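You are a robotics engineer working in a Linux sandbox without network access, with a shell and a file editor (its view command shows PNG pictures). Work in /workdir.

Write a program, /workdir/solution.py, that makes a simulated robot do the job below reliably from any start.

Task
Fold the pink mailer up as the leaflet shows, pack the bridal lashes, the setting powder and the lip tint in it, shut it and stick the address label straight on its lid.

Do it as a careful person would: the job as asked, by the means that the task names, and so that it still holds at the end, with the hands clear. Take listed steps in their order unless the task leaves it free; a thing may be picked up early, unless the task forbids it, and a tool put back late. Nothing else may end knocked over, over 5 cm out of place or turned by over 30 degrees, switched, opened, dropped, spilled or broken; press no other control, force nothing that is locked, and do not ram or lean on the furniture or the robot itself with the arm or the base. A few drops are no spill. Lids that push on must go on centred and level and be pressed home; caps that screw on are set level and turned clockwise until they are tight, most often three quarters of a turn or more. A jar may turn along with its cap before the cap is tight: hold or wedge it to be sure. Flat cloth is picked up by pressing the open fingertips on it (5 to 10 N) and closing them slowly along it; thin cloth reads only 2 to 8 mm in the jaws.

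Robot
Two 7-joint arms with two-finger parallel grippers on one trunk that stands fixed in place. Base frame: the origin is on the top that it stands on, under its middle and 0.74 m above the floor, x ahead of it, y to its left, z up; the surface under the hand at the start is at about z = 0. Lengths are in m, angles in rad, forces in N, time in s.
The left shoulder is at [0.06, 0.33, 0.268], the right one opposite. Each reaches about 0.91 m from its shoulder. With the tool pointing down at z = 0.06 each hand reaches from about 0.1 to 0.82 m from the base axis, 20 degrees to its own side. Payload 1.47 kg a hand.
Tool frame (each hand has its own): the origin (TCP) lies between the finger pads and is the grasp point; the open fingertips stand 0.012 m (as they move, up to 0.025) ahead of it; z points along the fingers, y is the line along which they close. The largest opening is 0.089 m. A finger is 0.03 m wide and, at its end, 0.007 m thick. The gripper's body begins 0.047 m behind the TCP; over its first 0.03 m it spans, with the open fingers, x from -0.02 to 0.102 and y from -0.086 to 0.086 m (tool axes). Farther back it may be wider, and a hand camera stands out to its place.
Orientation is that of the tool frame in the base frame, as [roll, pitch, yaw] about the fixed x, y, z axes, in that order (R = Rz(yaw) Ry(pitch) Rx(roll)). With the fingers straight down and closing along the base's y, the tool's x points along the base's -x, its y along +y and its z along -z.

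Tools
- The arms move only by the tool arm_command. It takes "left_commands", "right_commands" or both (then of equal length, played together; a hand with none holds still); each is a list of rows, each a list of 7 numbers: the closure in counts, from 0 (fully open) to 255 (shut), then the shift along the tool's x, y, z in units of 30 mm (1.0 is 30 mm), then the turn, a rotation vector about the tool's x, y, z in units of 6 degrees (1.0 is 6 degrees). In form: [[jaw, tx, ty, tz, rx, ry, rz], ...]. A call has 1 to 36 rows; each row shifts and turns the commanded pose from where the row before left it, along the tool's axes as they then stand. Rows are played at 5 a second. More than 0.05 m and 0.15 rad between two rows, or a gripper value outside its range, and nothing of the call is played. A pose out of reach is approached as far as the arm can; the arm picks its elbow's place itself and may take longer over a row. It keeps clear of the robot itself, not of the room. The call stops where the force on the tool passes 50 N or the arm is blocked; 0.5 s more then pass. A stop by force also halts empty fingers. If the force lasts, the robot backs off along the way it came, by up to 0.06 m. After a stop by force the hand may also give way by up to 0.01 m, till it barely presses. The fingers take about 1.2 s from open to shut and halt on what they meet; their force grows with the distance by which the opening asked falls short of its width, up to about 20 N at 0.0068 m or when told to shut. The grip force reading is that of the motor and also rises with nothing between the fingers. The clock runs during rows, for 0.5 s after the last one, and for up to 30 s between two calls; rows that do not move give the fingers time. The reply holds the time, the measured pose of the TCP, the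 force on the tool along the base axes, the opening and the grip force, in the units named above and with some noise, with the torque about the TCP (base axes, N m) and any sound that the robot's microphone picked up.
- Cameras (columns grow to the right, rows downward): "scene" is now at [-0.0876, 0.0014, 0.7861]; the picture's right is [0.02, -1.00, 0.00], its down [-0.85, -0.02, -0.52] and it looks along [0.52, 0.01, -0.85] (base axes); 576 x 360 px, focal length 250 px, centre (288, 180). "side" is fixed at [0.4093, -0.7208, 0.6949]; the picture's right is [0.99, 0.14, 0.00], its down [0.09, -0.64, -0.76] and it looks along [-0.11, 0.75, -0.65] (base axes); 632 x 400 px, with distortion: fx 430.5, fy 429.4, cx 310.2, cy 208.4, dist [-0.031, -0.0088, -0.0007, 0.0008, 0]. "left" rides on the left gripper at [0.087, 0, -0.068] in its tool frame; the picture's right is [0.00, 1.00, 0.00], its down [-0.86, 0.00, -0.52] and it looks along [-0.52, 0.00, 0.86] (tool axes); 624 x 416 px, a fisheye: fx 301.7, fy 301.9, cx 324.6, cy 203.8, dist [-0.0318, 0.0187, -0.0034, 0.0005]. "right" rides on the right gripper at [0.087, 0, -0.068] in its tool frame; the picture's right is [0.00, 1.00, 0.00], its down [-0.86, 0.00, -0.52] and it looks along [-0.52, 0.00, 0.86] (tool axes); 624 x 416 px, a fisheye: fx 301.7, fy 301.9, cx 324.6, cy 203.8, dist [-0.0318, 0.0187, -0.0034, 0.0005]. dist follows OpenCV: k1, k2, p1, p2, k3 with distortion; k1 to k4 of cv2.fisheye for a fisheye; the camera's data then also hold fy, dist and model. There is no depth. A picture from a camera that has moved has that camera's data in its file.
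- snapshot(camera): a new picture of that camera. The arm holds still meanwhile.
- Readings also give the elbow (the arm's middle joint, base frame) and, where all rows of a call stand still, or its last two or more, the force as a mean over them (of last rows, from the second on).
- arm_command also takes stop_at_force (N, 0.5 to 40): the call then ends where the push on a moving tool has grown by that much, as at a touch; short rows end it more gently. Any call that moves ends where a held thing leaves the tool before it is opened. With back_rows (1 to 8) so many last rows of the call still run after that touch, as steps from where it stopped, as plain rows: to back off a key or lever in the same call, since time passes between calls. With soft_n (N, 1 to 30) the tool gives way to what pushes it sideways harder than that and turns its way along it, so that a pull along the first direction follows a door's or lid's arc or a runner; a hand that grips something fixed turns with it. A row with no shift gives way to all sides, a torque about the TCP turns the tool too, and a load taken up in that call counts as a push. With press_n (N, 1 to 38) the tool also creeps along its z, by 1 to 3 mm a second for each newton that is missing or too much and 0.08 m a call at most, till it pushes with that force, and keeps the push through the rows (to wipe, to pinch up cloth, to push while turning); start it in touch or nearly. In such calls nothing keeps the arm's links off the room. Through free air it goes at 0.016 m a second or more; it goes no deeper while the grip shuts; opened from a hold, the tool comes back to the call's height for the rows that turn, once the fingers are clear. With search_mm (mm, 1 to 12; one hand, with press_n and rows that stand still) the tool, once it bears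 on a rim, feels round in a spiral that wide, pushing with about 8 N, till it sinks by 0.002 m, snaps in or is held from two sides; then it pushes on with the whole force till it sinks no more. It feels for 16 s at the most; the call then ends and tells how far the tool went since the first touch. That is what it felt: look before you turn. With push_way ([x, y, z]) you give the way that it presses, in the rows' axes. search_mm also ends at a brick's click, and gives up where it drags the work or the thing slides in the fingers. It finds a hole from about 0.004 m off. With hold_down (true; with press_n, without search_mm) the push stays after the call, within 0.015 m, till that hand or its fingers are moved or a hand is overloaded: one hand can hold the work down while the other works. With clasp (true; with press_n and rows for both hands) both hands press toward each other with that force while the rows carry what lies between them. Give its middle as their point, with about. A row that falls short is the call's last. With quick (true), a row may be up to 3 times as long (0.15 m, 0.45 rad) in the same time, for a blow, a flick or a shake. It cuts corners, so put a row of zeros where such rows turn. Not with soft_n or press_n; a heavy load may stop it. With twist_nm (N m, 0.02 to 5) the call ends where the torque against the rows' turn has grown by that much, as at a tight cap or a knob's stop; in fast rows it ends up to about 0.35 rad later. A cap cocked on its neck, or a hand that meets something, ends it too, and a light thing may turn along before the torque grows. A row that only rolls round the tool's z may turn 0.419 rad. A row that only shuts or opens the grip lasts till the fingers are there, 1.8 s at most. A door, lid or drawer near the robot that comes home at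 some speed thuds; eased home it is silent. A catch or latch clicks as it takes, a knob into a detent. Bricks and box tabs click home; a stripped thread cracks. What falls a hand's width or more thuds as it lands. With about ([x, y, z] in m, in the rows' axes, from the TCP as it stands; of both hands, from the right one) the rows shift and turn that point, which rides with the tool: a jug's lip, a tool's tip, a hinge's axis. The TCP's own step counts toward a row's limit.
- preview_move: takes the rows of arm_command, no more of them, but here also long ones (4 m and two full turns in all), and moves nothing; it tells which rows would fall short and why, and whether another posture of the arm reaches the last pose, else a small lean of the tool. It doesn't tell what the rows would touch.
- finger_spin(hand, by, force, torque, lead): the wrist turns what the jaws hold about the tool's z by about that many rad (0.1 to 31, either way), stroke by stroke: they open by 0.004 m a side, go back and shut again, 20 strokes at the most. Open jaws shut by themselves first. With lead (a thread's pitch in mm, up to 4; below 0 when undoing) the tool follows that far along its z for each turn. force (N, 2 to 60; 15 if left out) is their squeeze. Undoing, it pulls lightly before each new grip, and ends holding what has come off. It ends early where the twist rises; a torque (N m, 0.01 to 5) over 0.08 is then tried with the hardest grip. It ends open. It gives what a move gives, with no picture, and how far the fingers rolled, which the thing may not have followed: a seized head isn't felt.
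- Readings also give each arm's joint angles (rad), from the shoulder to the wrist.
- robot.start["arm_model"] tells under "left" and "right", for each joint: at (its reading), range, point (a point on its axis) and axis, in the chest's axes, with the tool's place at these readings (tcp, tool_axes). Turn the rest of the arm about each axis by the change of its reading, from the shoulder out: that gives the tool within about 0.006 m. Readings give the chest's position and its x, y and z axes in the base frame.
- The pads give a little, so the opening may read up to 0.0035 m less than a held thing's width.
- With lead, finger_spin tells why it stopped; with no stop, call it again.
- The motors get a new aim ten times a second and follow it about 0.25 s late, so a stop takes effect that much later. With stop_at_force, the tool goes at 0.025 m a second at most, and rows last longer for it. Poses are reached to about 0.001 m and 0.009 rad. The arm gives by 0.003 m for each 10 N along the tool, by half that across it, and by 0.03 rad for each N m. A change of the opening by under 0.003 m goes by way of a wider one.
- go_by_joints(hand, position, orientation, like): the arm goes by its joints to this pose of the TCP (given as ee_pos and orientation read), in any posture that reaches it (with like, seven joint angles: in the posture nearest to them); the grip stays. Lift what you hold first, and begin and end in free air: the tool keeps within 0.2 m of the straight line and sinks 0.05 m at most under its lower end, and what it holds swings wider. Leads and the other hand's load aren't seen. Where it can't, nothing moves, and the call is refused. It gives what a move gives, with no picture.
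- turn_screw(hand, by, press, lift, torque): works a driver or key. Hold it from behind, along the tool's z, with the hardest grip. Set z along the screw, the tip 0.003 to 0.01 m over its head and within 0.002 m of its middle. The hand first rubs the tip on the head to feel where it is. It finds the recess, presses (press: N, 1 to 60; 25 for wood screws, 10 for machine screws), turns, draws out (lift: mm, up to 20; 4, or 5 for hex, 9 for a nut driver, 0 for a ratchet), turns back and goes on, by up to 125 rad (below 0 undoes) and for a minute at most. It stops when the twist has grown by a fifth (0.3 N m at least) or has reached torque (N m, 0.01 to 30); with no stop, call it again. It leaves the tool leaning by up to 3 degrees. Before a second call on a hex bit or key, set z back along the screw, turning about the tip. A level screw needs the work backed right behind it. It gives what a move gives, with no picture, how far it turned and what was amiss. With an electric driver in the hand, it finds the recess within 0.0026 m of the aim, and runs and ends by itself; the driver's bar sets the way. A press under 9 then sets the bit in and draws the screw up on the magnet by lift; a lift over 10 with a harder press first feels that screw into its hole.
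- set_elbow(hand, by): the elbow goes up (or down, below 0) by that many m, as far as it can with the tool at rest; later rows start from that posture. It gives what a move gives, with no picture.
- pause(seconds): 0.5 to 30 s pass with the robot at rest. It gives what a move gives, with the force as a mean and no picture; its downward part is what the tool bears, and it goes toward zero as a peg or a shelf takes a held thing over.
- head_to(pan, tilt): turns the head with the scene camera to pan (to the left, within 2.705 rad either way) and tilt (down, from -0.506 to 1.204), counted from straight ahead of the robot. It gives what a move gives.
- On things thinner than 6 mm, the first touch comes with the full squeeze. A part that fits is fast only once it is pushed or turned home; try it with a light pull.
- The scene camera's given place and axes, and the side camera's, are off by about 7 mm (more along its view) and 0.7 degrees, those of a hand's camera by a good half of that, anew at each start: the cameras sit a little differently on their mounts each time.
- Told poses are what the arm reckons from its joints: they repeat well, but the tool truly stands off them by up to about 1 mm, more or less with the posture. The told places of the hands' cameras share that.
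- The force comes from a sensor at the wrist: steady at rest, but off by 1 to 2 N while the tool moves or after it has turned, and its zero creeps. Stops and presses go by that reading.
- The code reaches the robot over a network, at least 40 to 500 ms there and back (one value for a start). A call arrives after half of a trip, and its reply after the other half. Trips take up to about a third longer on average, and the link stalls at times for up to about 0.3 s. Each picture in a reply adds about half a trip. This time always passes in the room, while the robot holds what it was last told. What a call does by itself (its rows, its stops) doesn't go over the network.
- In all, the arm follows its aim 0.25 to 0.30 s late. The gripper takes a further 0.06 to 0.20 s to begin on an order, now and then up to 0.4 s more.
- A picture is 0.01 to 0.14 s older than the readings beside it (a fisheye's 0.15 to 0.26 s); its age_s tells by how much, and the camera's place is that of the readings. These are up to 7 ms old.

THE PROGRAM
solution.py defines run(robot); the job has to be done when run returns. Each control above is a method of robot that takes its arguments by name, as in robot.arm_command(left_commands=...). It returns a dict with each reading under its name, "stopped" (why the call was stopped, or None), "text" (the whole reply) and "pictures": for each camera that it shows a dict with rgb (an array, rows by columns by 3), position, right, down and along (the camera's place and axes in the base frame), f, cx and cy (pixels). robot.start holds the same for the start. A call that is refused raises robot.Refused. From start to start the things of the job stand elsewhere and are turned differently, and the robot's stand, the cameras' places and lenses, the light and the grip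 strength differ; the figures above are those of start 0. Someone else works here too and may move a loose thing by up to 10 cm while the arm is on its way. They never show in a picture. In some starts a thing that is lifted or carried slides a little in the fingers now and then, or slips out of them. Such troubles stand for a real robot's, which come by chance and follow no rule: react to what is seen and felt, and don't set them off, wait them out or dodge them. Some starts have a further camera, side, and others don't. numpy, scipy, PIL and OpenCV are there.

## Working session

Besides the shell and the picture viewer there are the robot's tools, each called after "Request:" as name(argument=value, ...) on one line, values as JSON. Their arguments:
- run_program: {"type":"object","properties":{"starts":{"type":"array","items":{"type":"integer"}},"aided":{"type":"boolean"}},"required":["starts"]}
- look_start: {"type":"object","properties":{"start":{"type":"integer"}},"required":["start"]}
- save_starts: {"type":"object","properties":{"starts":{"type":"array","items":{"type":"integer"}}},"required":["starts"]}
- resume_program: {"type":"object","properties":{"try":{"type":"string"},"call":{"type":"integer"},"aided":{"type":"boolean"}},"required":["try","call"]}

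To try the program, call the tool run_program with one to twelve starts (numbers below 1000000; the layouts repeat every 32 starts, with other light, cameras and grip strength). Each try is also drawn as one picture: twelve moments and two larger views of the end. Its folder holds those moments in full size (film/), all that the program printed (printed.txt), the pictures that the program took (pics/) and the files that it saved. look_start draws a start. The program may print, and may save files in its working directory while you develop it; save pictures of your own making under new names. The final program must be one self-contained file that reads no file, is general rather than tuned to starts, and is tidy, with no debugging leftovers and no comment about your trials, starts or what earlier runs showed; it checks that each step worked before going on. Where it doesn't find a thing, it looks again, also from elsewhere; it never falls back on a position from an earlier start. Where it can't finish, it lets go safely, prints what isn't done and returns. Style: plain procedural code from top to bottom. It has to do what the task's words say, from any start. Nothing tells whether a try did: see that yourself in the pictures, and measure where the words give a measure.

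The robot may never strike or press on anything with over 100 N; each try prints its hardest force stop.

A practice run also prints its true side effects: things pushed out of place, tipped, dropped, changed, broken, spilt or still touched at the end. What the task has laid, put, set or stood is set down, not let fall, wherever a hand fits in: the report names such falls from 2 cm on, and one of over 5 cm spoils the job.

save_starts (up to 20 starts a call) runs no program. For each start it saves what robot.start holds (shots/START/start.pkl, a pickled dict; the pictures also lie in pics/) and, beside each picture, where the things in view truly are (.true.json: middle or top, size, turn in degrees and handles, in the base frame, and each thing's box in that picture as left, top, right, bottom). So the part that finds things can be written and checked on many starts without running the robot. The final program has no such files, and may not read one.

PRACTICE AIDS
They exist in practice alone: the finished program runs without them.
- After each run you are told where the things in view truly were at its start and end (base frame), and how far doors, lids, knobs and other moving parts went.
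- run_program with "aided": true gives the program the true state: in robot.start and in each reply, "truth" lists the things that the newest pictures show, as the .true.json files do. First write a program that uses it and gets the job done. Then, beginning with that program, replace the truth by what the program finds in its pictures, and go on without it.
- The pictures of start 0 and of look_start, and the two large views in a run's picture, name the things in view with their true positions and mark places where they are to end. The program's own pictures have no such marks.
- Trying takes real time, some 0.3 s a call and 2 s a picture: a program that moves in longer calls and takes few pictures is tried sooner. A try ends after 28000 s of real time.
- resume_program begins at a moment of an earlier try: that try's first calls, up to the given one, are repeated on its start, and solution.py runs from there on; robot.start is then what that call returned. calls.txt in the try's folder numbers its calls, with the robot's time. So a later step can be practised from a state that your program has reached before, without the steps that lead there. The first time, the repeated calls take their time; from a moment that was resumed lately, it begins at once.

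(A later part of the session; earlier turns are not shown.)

```bash
cd /workdir && cat dev/shut.py dev/dry.py dev/arm.py dev/mk.py dev/dbg.py
```

```text
# ---------------------------------------------------------------- packing

def wrist_distance(hand, where):
    return np.linalg.norm(where[0] - 247 * where[1][:, 2] - SHOULDER[hand])


def sight(name):
    """Looks at a thing from close by with the nearer hand. Tells that hand, and the thing's top centre and yaw."""
    for swing in (0, 40, -40):
        hand, centre = nearer_hand(name), S['things'][name][0]
        out = (centre - SHOULDER[hand]) * [1, 1, 0]
        radial = np.clip(np.degrees(np.arctan2(out[1], out[0])), *((-45, 100) if hand == 'left' else (-100, 45)))
        stand = SHOULDER[hand] * [1, 1, 0] + max(np.linalg.norm(out), 200) * heading(radial) + 190 * UP
        park(partner(hand), (min if hand == 'left' else max)(stand[1], M['y']))
        travel({hand: (stand, tool(radial + swing, 8), OPEN)})
        straighten(hand)
        found = find(look(hand), name, TOP[name], centre)
        if found:
            S['things'][name] = found
            return hand, *found
    search([name], look('scene'))
    return nearer_hand(name), *S['things'][name]


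def grip_for(hand, name, top, yaw):
    """The most upright grip across an item that the arm can reach: its pitch and pose."""
    out = top - SHOULDER[hand]
    radial = np.degrees(np.arctan2(out[1], out[0]))
    length, width, height = SIZE[name]
    for pitch in sorted(range(-36, 37, 3), key=abs):
        for quarter in (0, 90) if length == width else (0,):
            axes = tool(radial + wrap(yaw + quarter - radial, 180), pitch)
            lift = 3 + 16 * np.sin(np.radians(abs(pitch))) - height
            grip = top + lift * UP - ahead(width) * axes[:, 2], axes
            if wrist_distance(hand, grip) > 228:
                return pitch, grip
    raise Failed(f'the {name} is out of reach')


def set_down(hand, where, width):
    travel({hand: shifted(where, 8 * UP)})
    expect(opening(hand) > width - 6, 'it slipped out of the fingers')
    move({hand: [shifted(where, -0.5 * UP)]}, step=3)
    S['load'] = None
    move({hand: [(*S['aim'][hand], width + 8), shifted(S['aim'][hand], 90 * UP)]})


def pick_up(name):
    """Grips an item, after a last look from just above it. Tells the hand, its pitch, and the item's top centre in the tool's frame."""
    width = SIZE[name][1]
    hand, top, yaw = sight(name)
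    for _ in range(3):
        travel({hand: (*shifted(grip_for(hand, name, top, yaw)[1], 35 * UP), OPEN)}, 0)
        views, before = look(hand), top
        top, yaw = S['things'][name] = find(views, name, TOP[name], top) or (top, yaw)
        expect(shows(*views, name, top), 'it is no longer there')
        if np.linalg.norm(top - before) < 11:
            top = (top + before) / 2
            break
    pitch, grip = grip_for(hand, name, top, yaw)
    move({hand: [(*S['aim'][hand], width + 24), shifted(grip, 25 * UP), grip, (*grip, 0)]})
    expect(abs(opening(hand) - width) < 7, 'the fingers missed it')
    S['load'] = hand, grip, width
    return hand, pitch, grip[1].T @ (top - grip[0])


def pack(name):
    """Lays an item in the middle of the mailer, on top of those already in it."""
    length, width, height = SIZE[name]
    place = (0, 4, 3 + height + sum(SIZE[other][2] for other in S['packed']))
    release()
    review('lid')
    hand, pitch, spot = pick_up(name)
    ways = [at(place, tool(azimuth, pitch), spot) for azimuth in ((-90,) if length == width else (0, 180))]
    set_down(hand, max(ways, key=lambda where: hand_margin(hand, where, mailer_place(), squared(M['yaw']))), width)
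    move({hand: [(*shifted(S['aim'][hand], 30 * UP), OPEN)]})
    expect(shows(*look(hand), name, to_base(place)), 'it is not seen in the mailer')
    S['packed'].append(name)


# ---------------------------------------------------------------- shutting

def lid_hinge():
    return BACK_CREASE + turn('x', M['back']) @ (0, 68.9, 0)


def fold_wing(side):
    """Sweeps a wing of the open lid round with one finger and pinches it flat against the lid till it sets."""
    worker = hand_on(side)

    def finger(out, forward, gap):
        slope = M['back'] + M['lid']
        point = lid_hinge() + turn('x', slope - 90) @ (side * (82 + out), -forward, 52)
        return (*at(point, turn('x', slope - 82) @ outward(side, -45), (-16, side * gap / 2, ahead(gap))), gap)

    grip_front(-side)
    make_room({side: [finger(95, -30, 56), finger(15, 52, 56), finger(-34, 5, 0)]})
    travel({worker: finger(95, -30, 56)})
    way = [finger(*p) for p in ((49, -30, 56), (49, -6, 56), (42, 25, 56), (29, 45, 56), (15, 52, 56), (0, 52, 60), (-15, 46, 60),
                                (-26, 37, 52), (-32, 29, 40), (-34, 20, 25), (-34, 9, 8), (-34, 5, 0))]
    move({worker: way})
    wait(7)
    pinched = opening(worker)
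    move({worker: way[-3:3:-1] + [finger(60, 52, 56)]})
    settle(worker)
    expect(6 < pinched < 12, 'the wing was not caught')
    M['wing', side] = 100
    review('lid')


def bend_tuck(side):
    """Pinches the tuck flap and pushes the lid back under it till its crease sets."""
    worker = hand_on(side)

    def pinch(slope, upright):
        attitude = turn('x', upright - 90)
        return at(lid_hinge() + turn('x', slope) @ (20 * side, 99.7, 0) + attitude @ (0, 0, 30), attitude @ outward(side, -15))

    grip_front(-side)
    make_room({side: [pinch(M['back'] + M['lid'], 85), pinch(35, 107), pinch(12, 129)]}, bends=[{'lid': 12 - M['back'], 'tuck': 115}])
    way = [pinch(*p) for p in np.linspace((M['back'] + M['lid'], 85), (12, 129), 6)]
    travel({worker: (*shifted(way[0], mailer_axes() @ (0, 18, 50)), 80)})
    move({worker: [shifted(way[0], mailer_axes() @ (0, 18, 0)), (*way[0], 0)]})
    expect(opening(worker) > 1.5, 'the tuck flap was not caught')
    move({worker: way[1:]})
    wait(7)
    move({worker: [pinch(30, 124), pinch(48, 119)]})
    let_go(worker, 50, 50)
    nudge(worker, mailer_axes() @ (110 * side, 0, 20))
    M['tuck'] = 65
    review('lid', 'tuck')
    expect(M['tuck'] > 50, 'the tuck flap is not bent')


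def close_lid(side):
    """While one hand holds a side wall down, the other lays the lid over, steers the tuck flap in and presses it home."""
    holder, worker = hand_on(-side), hand_on(side)

    def on_wall():
        return at((-89 * side, 8, 78), outward(-side, -19), (-16, 0, ahead(50)))

    def tip_at(y, z, lean=0):
        return at((0, y, z), outward(side, -8, lean), (16, 0, 25))

    def on_lid(angle, above=3):
        return tip_at(*((0, 55, 70.4) + turn('x', angle) @ (0, 84, -above))[1:])

    grip_front(side)
    needs, labeller = {side: [tip_at(160, 112), tip_at(-74, 130, 12)], -side: [on_wall()]}, side_of(nearer_hand(LABEL))
    needs[labeller] += [over_lid(labeller, 45), over_lid(labeller, 22)]
    make_room(needs, [(0, -45), (-95 * side, -20)])
    travel({holder: (*on_wall(), 50)})
    hold(holder, push=22)
    release()
    travel({worker: (*tip_at(160, 112), 0)})
    move({worker: [tip_at(125, 130), tip_at(95, 147), on_lid(90, 7), on_lid(110, 6), on_lid(130, 5), on_lid(150), on_lid(174)]})
    wait(8)
    move({worker: [on_lid(150), on_lid(130, 8), tip_at(-50, 150, 12), tip_at(-74, 130, 12)]})
    move({worker: [tip_at(y, z, 12) for y, z in ((-64, 110), (-55, 104), (-45, 101), (-41, 98), (-41, 86), (-41, 74))]}, step=8)
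    move({worker: [tip_at(-62, 85, 10), tip_at(-52, 135), tip_at(-10, 135)]})
    move({worker: [tip_at(-12, 110), tip_at(-24, 92), tip_at(-33, 78), tip_at(-37, 72), tip_at(-39, 69)]}, step=12)
    wait(3)
    let_up(worker, 60)
    let_up(holder)
    M.update({'back': 90, 'lid': 90, 'tuck': 90, ('wing', 1): 90, ('wing', -1): 90})
    review('lid')
    expect(M['lid'] > 84, 'the lid does not stay shut')


# ---------------------------------------------------------------- labelling

def label_grip(end, centre, yaw, droop=0):
    """The pose of a level hand on one end of a label's free edge; droop swings the other end down."""
    axes = tool(yaw + 90 - 90 * end, 0, 90 * end) @ turn('z', -droop * end)
    return centre + 29.5 * end * heading(yaw) - axes @ (-15, 0, 33), axes


def over_lid(end, height):
    return label_grip(end, to_base((0, 4, 72 + height)), M['yaw'], 10)


def take_label():
    """Peels the label off its feeder from one end."""
    hand, centre, yaw = sight(LABEL)
    grip = label_grip(side_of(hand), centre, yaw)
    travel({hand: (*shifted(grip, 35 * heading(yaw - 90)), 20)}, 200)
    move({hand: [grip, (*grip, 0)]})
    peeling = ((0.5, 4), (1, 8), (2, 12), (3, 16), (5, 20), (40, 20))
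    move({hand: [label_grip(side_of(hand), centre + rise * UP, yaw, droop) for rise, droop in peeling]}, step=5)
    return hand


def label_line(view, end, height):
    """How far the label over the lid is off the lid's middle line, and by how many degrees it is turned."""
    points = max((to_mailer(points) for points in patches(view, LABEL, height)), default=np.zeros((0, 3)),
                 key=lambda points: (abs(points[:, :2]) < 45).all(1).sum())
    expect(len(points) > 2000, 'the label is not seen over the lid')
    along = end * points[:, 0] - (end * points[:, 0]).min()
    slope, offset = np.polyfit(*points[(along > 9) & (along < 52), :2].T, 1)
    return offset, np.degrees(np.arctan(slope))


def stick_label():
    review()
    holder = take_label()
    presser, end = partner(holder), side_of(holder)

    def on_label(x, z):
        return at((x * end, 4, z), outward(-end), (0, 0, ahead(20)))

    travel({holder: over_lid(end, 45)}, 200)
    travel({presser: (*on_label(-35, 160), OPEN)})
    offset, skew = label_line(*look(presser), end, 100)
    held = shifted(swung(over_lid(end, 22), (0, offset, 0), 'z', -skew), mailer_axes() @ (0, np.clip(4 - offset, -10, 0), 0))
    move({holder: [shifted(held, 23 * UP), held]}, step=6)
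    move({presser: [(*on_label(-48, 80), 20)]})
    move({presser: [on_label(-48, 72)]}, step=2, press_n=6, hold_down=True)
    held = shifted(held, 4 * UP)
    move({holder: [(*held, 8), shifted(held, mailer_axes() @ (25 * end, 0, 0))]}, step=5)
    nudge(holder, mailer_axes() @ (80 * end, -20, 40))
    let_up(presser, 25)
    for x in (-25, 0, 28):
        move({presser: [on_label(x, 97), on_label(x, 78)]})
        move({presser: [on_label(x, 69)] * 2}, step=3)
        move({presser: [on_label(x, 97)]})
    travel({presser: (*on_label(-35, 160), OPEN)})
    offset, skew = label_line(*look(presser), end, 72)
    print('label', offset, skew)
import sys, numpy as np
sys.path.insert(0, '/workdir/dev')
from arm import *
BOXES = [((-16, -13, -18), (16, 13, 25)), ((-16, -49, -47), (16, 49, -30)), ((-32, -50, -100), (32, 50, -47)), ((-56, -22, -118), (0, 22, -80)),
         ((70, -20, -96), (108, 20, -64)), ((-38, -38, -285), (38, 38, -100))]
PTS = np.vstack([np.stack(np.meshgrid(*[np.linspace(a, b, max(2, int((b - a) / 25) + 1)) for a, b in zip(*bx)]), -1).reshape(-1, 3) for bx in BOXES])
def gap(pose, P):
    L = (P - pose[0]) @ pose[1]
    return min(np.linalg.norm(np.maximum(np.maximum(np.array(a) - L, L - np.array(b)), 0), axis=1).min() for a, b in BOXES)
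POST = np.array([(75, y, z) for y in (-25, 0, 25) for z in (100, 122)] + [(52 * np.cos(a), 52 * np.sin(a), z) for a in np.linspace(-2, 2, 9) for z in (20, 60)]
                + [(45 - 0.15 * (z - 120), y, z) for y in (-18, 18) for z in range(120, 700, 30)])
def ik(hand, pose):
    p, R = pose; w = p - 247 * R[:, 2] - fk(hand, np.zeros(7))[2][1]
    q = np.array([np.arctan2(w[1], w[0]), 0, 0, 2.3, 0, 0.85, 0]); start = fk(hand, q)[:2]
    ax = np.cross(start[1][:, 2], R[:, 2]); ang = np.arctan2(np.linalg.norm(ax), start[1][:, 2] @ R[:, 2])
    R1 = Rot.from_rotvec(ax / (np.linalg.norm(ax) + 1e-9) * ang).as_matrix() @ start[1]
    for a, b in ((start, (p, R1)), ((p, R1), pose), (pose, pose)):
        v = Rot.from_matrix(b[1] @ a[1].T).as_rotvec()
        for k in np.linspace(0, 1, 13)[1:]:
            pp, RR, J = jac(hand, q); J[:, 2] = 0
            e = np.r_[(a[0] + (b[0] - a[0]) * k - pp) / 1000, Rot.from_matrix(Rot.from_rotvec(v * k).as_matrix() @ a[1] @ RR.T).as_rotvec()]
            q = q + J.T @ np.linalg.solve(J @ J.T + 1e-5 * np.eye(6), e)
    q[6] = (q[6] + np.pi) % (2 * np.pi) - np.pi
    return q
class Fake:
    width = 0.007
    class Refused(Exception): pass
    def __init__(s, start=0, verbose=False, obstacles=None):
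        d = pickle.load(open(f'/workdir/shots/{start}/start.pkl', 'rb'))
        s.q = {h: np.array(d[h + '_joint angles']) for h in ('left', 'right')}
        s.aim = {h: fk(h, s.q[h])[:2] for h in s.q}; s.aim = {h: (p, Rot.from_matrix(R).as_matrix()) for h, (p, R) in s.aim.items()}
        s.jaw = {h: 0 for h in s.q}; s.t = 0; s.bad = []; s.verbose = verbose; s.obstacles = obstacles or {}
        s.start = dict(d, **s.reply())
    def reply(s, stopped=None):
        r = dict(time_s=s.t, stopped=stopped, text='click')
        for h, (p, R) in s.aim.items():
            r.update({h + '_ee_pos': p / 1000, h + '_orientation': Rot.from_matrix(R).as_euler('xyz'), h + '_force': np.zeros(3), h + '_joint angles': s.q[h],
                      h + '_opening': max(s.width, 0.0888 * (1 - s.jaw[h] / 255)), h + '_grasp_force': 0})
        return r
    def pause(s, seconds): s.t += seconds; return s.reply()
    def head_to(s, **k): return s.reply()
    def snapshot(s, camera): return dict(pictures={camera: None})
    def set_elbow(s, hand, by): s.q[hand] = ik(hand, s.aim[hand]); return s.reply()
    def go_by_joints(s, hand, position, orientation, like=None):
        s.aim[hand] = (1000 * np.array(position), Rot.from_euler('xyz', orientation).as_matrix()); return s.set_elbow(hand, 0)
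    def arm_command(s, left_commands=None, right_commands=None, stop_at_force=None, **o):
        cmd = {h: c for h, c in (('left', left_commands), ('right', right_commands)) if c}; Q = {h: [] for h in cmd}; stopped = None; near = {}
        for k in range(len(list(cmd.values())[0])):
            s.t += 0.2
            for h, c in cmd.items():
                p, R = s.aim[h]; r = np.array(c[k]); s.jaw[h] = r[0]
                new = (p + R @ r[1:4] * 30, R @ Rot.from_rotvec(np.radians(6 * r[4:])).as_matrix())
                s.q[h] = follow(h, s.q[h], [s.aim[h], new], 3)[-1]; s.aim[h] = new; Q[h].append(s.q[h])
                if stop_at_force and (new[0] + new[1][:, 2] * 24)[2] < 0: stopped = 'force'
                other = s.aim['left' if h == 'right' else 'right']
                for n, P in dict(hand=PTS @ other[1].T + other[0], post=POST, **s.obstacles).items(): near[n] = min(near.get(n, 999), gap(new, P))
            if stopped: break
        s.t += 0.7
        f = sys._getframe(1)
        while f.f_code.co_name in ('play', 'move', 'travel', 'nudge', 'hold', 'let_up'): f = f.f_back
        for h in cmd:
            q = np.degrees(Q[h]); w = []
            for n, v, bad in (('j3', abs(q[:, 2]).max(), 150), ('j4', q[:, 3].max(), 178), ('j5', abs(q[:, 4]).max(), 150), ('j7', abs(q[:, 6]).max(), 170),
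                              ('jump', abs(np.diff(q, axis=0)).max() if len(q) > 1 else 0, 35)):
                if v > bad: w.append(f'{n}={v:.0f}')
            w += [f'{n}:{v:.0f}' for n, v in near.items() if v < (0 if n == 'hand' and f.f_code.co_name == 'push_back' else 7)]
            if s.verbose is None: s.bad += [f'{h[0]}.{f.f_code.co_name[:6]}{f.f_lineno}:' + ','.join(w)] * bool(w)
            elif w or s.verbose: print(h[0], f'{f.f_code.co_name}:{f.f_lineno}', q[-1].round().astype(int), *w)
        return s.reply(stopped)

import cv2, glob, zlib, time, os
from vis import load, truth
IMS = []
def program():
    G = {}
    for f in ('core', 'see', 'room', 'fold', 'shut', 'main'):
        s = open(f'/workdir/dev/{f}.py').read()
        s = s.replace("    if margin[spans] > min(", "    if told(locals()) or margin[spans] > min(")
        exec(compile(s, f, 'exec'), G)
    return G
def surveyed(G, layout):
    for d in sorted(glob.glob('/workdir/runs/*_start*/log.txt'))[::-1]:
        d = os.path.dirname(d)
        if int(d.split('start')[1]) % 32 == layout and os.path.exists(d + '/log.pkl'):
            st = pickle.load(open(d + '/log.pkl', 'rb'))[1]
            if len(st) > 1 and st[0][1] == 0:
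                s, m = pickle.loads(zlib.decompress(st[1][2])); G['S'].update({k: s[k] for k in ('things', 'edge', 'table')}, room=s['room'].astype(float)); G['M'].update(m); return
    vs = [G['view_of'](f.split('_')[-1][:-4], load(f)) for f in sorted(glob.glob(f'/workdir/runs/079_start{layout}/pics/*.png'))[-9:]]
    G['find_blank'](vs[-1]); G['fit'](vs[:6] + vs[-1:], {'x': 30, 'y': 30, 'yaw': 10, **{(c, k): (4 if k < 3 else 2) * (1 + (c == 'scene')) for c in G['S']['table'] for k in range(6)}})
    G['search'](list(G['SIZE'])[::-1], vs); G['map_room'](vs)
def dry(layout, verbose=None, upto=99):
    G = program(); S, MM = G['S'], G['M']; robot = Fake(layout, verbose); rooms = []
    def told(L):
        c = tuple(L['cells'][0]); f = sys._getframe(2); stay = L['margin'][L['spans']] > min(L['margin'][c] - 3, 6)
        rooms.append(f"{f.f_code.co_name[:6]}[{L['margin'][L['spans']]:.0f}" + ('' if stay else '>(%d,%d,%d)%d c%d' % (*L['places'][c], L['margin'][c], L['cost'][c])) + ']'); G['last'] = L
        im = np.uint8(np.stack([(S['room'][..., k] < 0) * 200 + 40 for k in (0, 5, 11)], -1))[110:40:-1, 140:20:-1]; im = cv2.resize(im, None, fx=3, fy=3, interpolation=0)
        px = lambda P: np.int32(np.stack([(605 - P[..., 1]) * .3, (605 - P[..., 0]) * .3], -1)); place = L['places'][L['spans'] if stay else c]
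        for o in G['folded'](MM).values(): cv2.polylines(im, [px(G['placed'](o[1], place))], True, (180, 130, 255))
        for side, ws in L['needs'].items():
            for w in ws:
                b = px(G['placed'](G['to_mailer'](G['balls'](w)), place)); cv2.polylines(im, [b[[0, 7, 3, 5]]], False, (0, 255, 255 * (side > 0)))
        if S['edge'] < 600: im[int((605 - S['edge']) * .3)] = 128
        cv2.putText(im, f'{layout} ' + rooms[-1], (2, 205), 0, 0.4, (0, 0, 255)); IMS.append(im)
    def locate(*c):
        if 'tuck' in c and MM['tuck'] > 50 and MM['back'] > 80: MM['lid'] = -39
    def find(views, name, top, near=None):
        robot.width = G['SIZE'][name][1] / 1000 if near is not None else 0.007
        return S['things'][name] if near is not None else (G['to_base']((0, 0, top)), 0)
    plan = G['plan']; surveyed(G, layout)
    G.update(told=told, locate=locate, find=find, look=lambda *c: [None], survey=lambda: None, label_line=lambda *a: (4, 0), plan=lambda: plan()[:upto],
             print=lambda *a: None if a[0][:5] in ('label', 'The m') else print(*a))
    G['run'](robot)
    print(layout, f'edge {S["edge"]:.0f} t{robot.t:.0f}', *rooms, '\n    ', *robot.bad)
    return G
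if __name__ == '__main__':
    for layout in sys.argv[1:]: t = time.time(); dry(int(layout)); print('    cpu', round(time.time() - t))
    while len(IMS) % 4: IMS.append(IMS[0] * 0)
    if IMS: cv2.imwrite('/workdir/tmp/o.png', np.vstack([np.hstack(IMS[k:k + 4]) for k in range(0, len(IMS), 4)][-4:]))
import pickle, numpy as np
from scipy.spatial.transform import Rotation as Rot
M = pickle.load(open('/workdir/shots/0/start.pkl', 'rb'))['arm_model']
def rot(a, t):
    K = np.array([[0, -a[2], a[1]], [a[2], 0, -a[0]], [-a[1], a[0], 0]]); return np.eye(3) + np.sin(t) * K + (1 - np.cos(t)) * K @ K
def fk(hand, q):
    m = M[hand]; R = np.eye(3); t = np.array([0, 0, 268.]); pts = []; axs = []
    for k in range(7):
        a = np.array(m['axis'][k]); a /= np.linalg.norm(a); p = 1000 * np.array(m['point'][k])
        pts.append(R @ p + t); axs.append(R @ a)
        r = rot(a, q[k] - m['at'][k]); t = t + R @ (p - r @ p); R = R @ r
    return R @ (1000 * np.array(m['tcp'])) + t, R @ np.array(m['tool_axes']).T, np.array(pts), np.array(axs)
def jac(hand, q):
    p, R, pts, axs = fk(hand, q)
    return p, R, np.vstack([np.cross(axs, p - pts).T / 1000, axs.T])
def follow(hand, q, path, sub=6):
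    q = np.array(q, float); out = []
    for a, b in zip(path, path[1:]):
        w = Rot.from_matrix(b[1] @ a[1].T).as_rotvec()
        for k in range(1, sub + 1):
            gp, gR = a[0] + (b[0] - a[0]) * k / sub, Rot.from_rotvec(w * k / sub).as_matrix() @ a[1]
            p, R, J = jac(hand, q)
            e = np.r_[(gp - p) / 1000, Rot.from_matrix(gR @ R.T).as_rotvec()]
            q = q + J.T @ np.linalg.solve(J @ J.T + 1e-5 * np.eye(6), e)
        out.append(q)
    return out
# usage: mk.py [final] [from=RUN_startS:aim] [stop=aim] [spy=f1,f2] [extra=file]
import sys,pickle,base64,glob,os,py_compile
os.chdir('/workdir'); o=dict((a.split('=',1)+[1])[:2] for a in sys.argv[1:])
s=''.join(open(f'dev/{f}.py').read() for f in ('core','see','room','fold','shut','main'))
if 'final' not in o:
    s=s.replace("    if margin[spans] > min(","    log('  room', where_from(2).split()[1], fm(start, 0), fm([margin[spans]], 0), '->', fm(places[tuple(cells[0])], 0), fm([margin[tuple(cells[0])], cost[tuple(cells[0])]], 0))\n    if margin[spans] > min(")
    s+=open('dev/dbg.py').read()
    if 'stop' in o: s+=f"STOP = {o['stop']!r}\n"
    if 'spy' in o: s+=f"SPY = {o['spy'].split(',')!r}\n"
    if 'slow' in o: s+=f"SLOW = {o['slow'].split(',')!r}\n"
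    if 'extra' in o: s+=open(o['extra']).read()
    if 'from' in o:
        run,aim=o['from'].split(':'); st=[x for x in pickle.load(open(f'runs/{run}/log.pkl','rb'))[1] if x[0].startswith(aim)][0]
        calls=[l.split() for l in open(f'runs/{run}/calls.txt') if l[0].isdigit()]
        print('resume',run,'call',[c[0] for c in calls if float(c[1])<=st[1]+0.06 and c[3]!='snapshot'][-1],st[:2],[' '.join(c) for c in calls if abs(float(c[1])-st[1])<1.5])
        cams=['scene','left','right']+['side']*bool(glob.glob(f"runs/*_{run.split('_')[1]}/pics/*side.png"))
        s+=f"RESUME = ({st[0]!r}, {base64.b64encode(st[2])!r}, {cams!r})\n"
open('solution.py','w').write(s); py_compile.compile('solution.py',doraise=True)

import sys, pickle, traceback, time, zlib, base64
np.set_printoptions(suppress=True, precision=1, linewidth=170)
T = {}; FRESH = set(); STATES = []; LOG = []; RESUME = None; STOP = None; SPY = ()
def log(*a, end='\n'):
    with open('log.txt', 'a') as f: f.write(' '.join(map(str, a)) + end)
def fm(v, d=1): return ','.join(f'{round(float(x), d) + 0:g}' for x in v)
def short(n): return ''.join(w[0] for w in n.split())
def where_from(k=4):
    f = sys._getframe(1); names = []
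    while f:
        if f.f_code.co_name not in ('play', 'move', 'expect', 'call', 'nudge', 'attempt', 'run'): names.append(f'{f.f_code.co_name}:{f.f_lineno}')
        f = f.f_back
    return ' '.join(names[:k])
def take(r):
    for t in r.get('truth') or []:
        n = t['name'].replace('pink mailer ', ''); T[n] = t; FRESH.add(n)
class Proxy:
    def __init__(s, r): s.r = r; s.start = r.start; s.Refused = r.Refused
    def __getattr__(s, n):
        def call(**k):
            try: r = getattr(s.r, n)(**k)
            except s.Refused as e: log('  REFUSED', n, e, where_from()); raise
            if n != 'snapshot': FRESH.clear()
            take(r)
            odd = [l for l in r.get('text', '').split('\n') if any(w in l for w in ('out of reach', 'limit', 'blocked', 'heard', 'stopped in')) and 'stop_at_force' not in k]
            if odd: log(f"   ! t{r.get('time_s', 0):.0f}", ' | '.join(odd).replace('; the commanded pose is now the measured one', '')[:200], where_from(2))
            return r
        return call
def snap(*cams):
    for c in cams:
        if c in CAMS: S['robot'].snapshot(camera=c)
def tip(h, spot=TIP):
    p, R = pose(h); return to_mailer(p + R @ np.array(spot, float))
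NAMES = {'front wall': 'front', 'back wall': 'back', 'lid': 'lid', 'tuck flap': 'tuck',
         **{f'{w} {a}': (b, s) for w, s in (('left', -1), ('right', 1)) for a, b in (('front ear', 'front ear'), ('back ear', 'back ear'), ('outer wall', 'outer'), ('wall top', 'top'), ('inner wall', 'inner'), ('lid wing', 'wing'))}}
def state():
    s = ' '.join(f"{short(n)}={T[n]['now']:.0f}/{M[k]:.0f}" for n, k in NAMES.items() if n in FRESH and (abs(T[n]['now'] - M[k]) > 3.5 or isinstance(k, str) and abs(M[k]) > 3))
    if 'pink mailer' in FRESH:
        m = T['pink mailer']; s += f" d={fm(to_mailer(1000 * np.array(m['centre']))[:2])},{wrap(m['yaw'] - M['yaw']):.1f}" + (f" tilt={m['tilt']}" if m['tilt'] else '')
    return s
def check(tag='', hands=HANDS):
    log(f"  {tag} t{S['reply']['time_s']:.0f}", *[f"{h[0].upper()}({fm(tip(h), 0)})F({fm(force(h) @ mailer_axes(), 0)})o{opening(h):.1f}" for h in hands], state())
_locate, _expect, _attempt, _play, _run, _find, _bare, _plan, _survey = locate, expect, attempt, play, run, find, bareness, plan, survey
def bareness(v):
    S['bare'] = _bare(v); return S['bare']
def locate(*c):
    t = time.process_time(); before = dict(M)
    try: _locate(*c)
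    finally:
        log(f"  loc t{S['reply']['time_s']:.0f} ({fm([M['x'], M['y'], M['yaw']], 0)})", state(), f"b{100 * S['bare']:.1f} {time.process_time() - t:.0f}s")
        LOG.append(dict(kind='loc', t=S['reply']['time_s'], before=before, after=dict(M), creases=c, truth={n: T[n] for n in FRESH}))
def find(views, name, top, near=None):
    r = _find(views, name, top, near)
    log('  find', name[:6], r and (fm([*r[0][:2], r[1]], 0), name in T and fm([*(r[0] - 1000 * np.array(T[name]['centre']))[:2], wrap(r[1] - T[name]['yaw'], 90), T[name]['tilt']])))
    return r
def expect(c, trouble):
    if not c: log('  FAIL', trouble, where_from(2)); snap('scene', 'side'); check('at fail')
    _expect(c, trouble)
def attempt(aim, *a):
    if STOP and aim.startswith(STOP): snap('scene', 'side'); check('stop'); raise KeyboardInterrupt
    log(f"# {aim} t{S['reply']['time_s']:.1f}")
    STATES.append((aim, S['reply']['time_s'], zlib.compress(pickle.dumps(({k: (np.float16(np.minimum(v, 90)) if k == 'room' else v) for k, v in S.items() if k not in ('robot', 'reply', 'reviewed')}, dict(M))))))
    return _attempt(aim, *a)
SLOW = ()
def play(ways, step=45.0, **options):
    if not options and where_from(1).split(':')[0] in SLOW and len(ways) == 1 and len(*ways.values()) > 1:
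        (h, way), = ways.items()
        for w in way:
            if not _play({h: [w]}, step): return False
            snap('side' if 'side' in CAMS else 'scene', partner(h)); check(where_from(1), (h,))
        return True
    before = {h: (S['aim'][h], list(S['reply'][h + '_joint angles'])) for h in ways}
    ok = _play(ways, step, **options); at_ = where_from()
    for h, way in ways.items():
        LOG.append(dict(kind='play', hand=h, q0=before[h][1], q1=list(S['reply'][h + '_joint angles']), ok=ok, t=S['reply']['time_s'], F=force(h), at=at_, tip=tip(h), opening=opening(h),
                        path=[before[h][0]] + way))
    if any(n + ':' in at_ for n in SPY): snap('side' if 'side' in CAMS else 'scene'); check(at_.split()[0])
    return ok
def survey():
    if not RESUME: return _survey()
    s, m = pickle.loads(zlib.decompress(base64.b64decode(RESUME[1]))); S.update(s); S['room'] = S['room'].astype(float); M.update(m)
def plan():
    if RESUME: yaw, M['yaw'] = M['yaw'], (90 if np.isfinite(S['edge']) else -90)
    steps = _plan()
    if RESUME: M['yaw'] = yaw
    while RESUME and not steps[0][0].startswith(RESUME[0]): steps.pop(0)
    return steps
def run(robot):
    global CAMS
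    take(robot.start); CAMS = list(robot.start['pictures']) if not RESUME else RESUME[2]
    robot = Proxy(robot)
    if 'left_ee_pos' not in robot.start: robot.start = robot.pause(seconds=0.5)
    try: _run(robot)
    except KeyboardInterrupt: pass
    except Exception: log(traceback.format_exc()); raise
    finally: pickle.dump((LOG, STATES), open('log.pkl', 'wb'))
```

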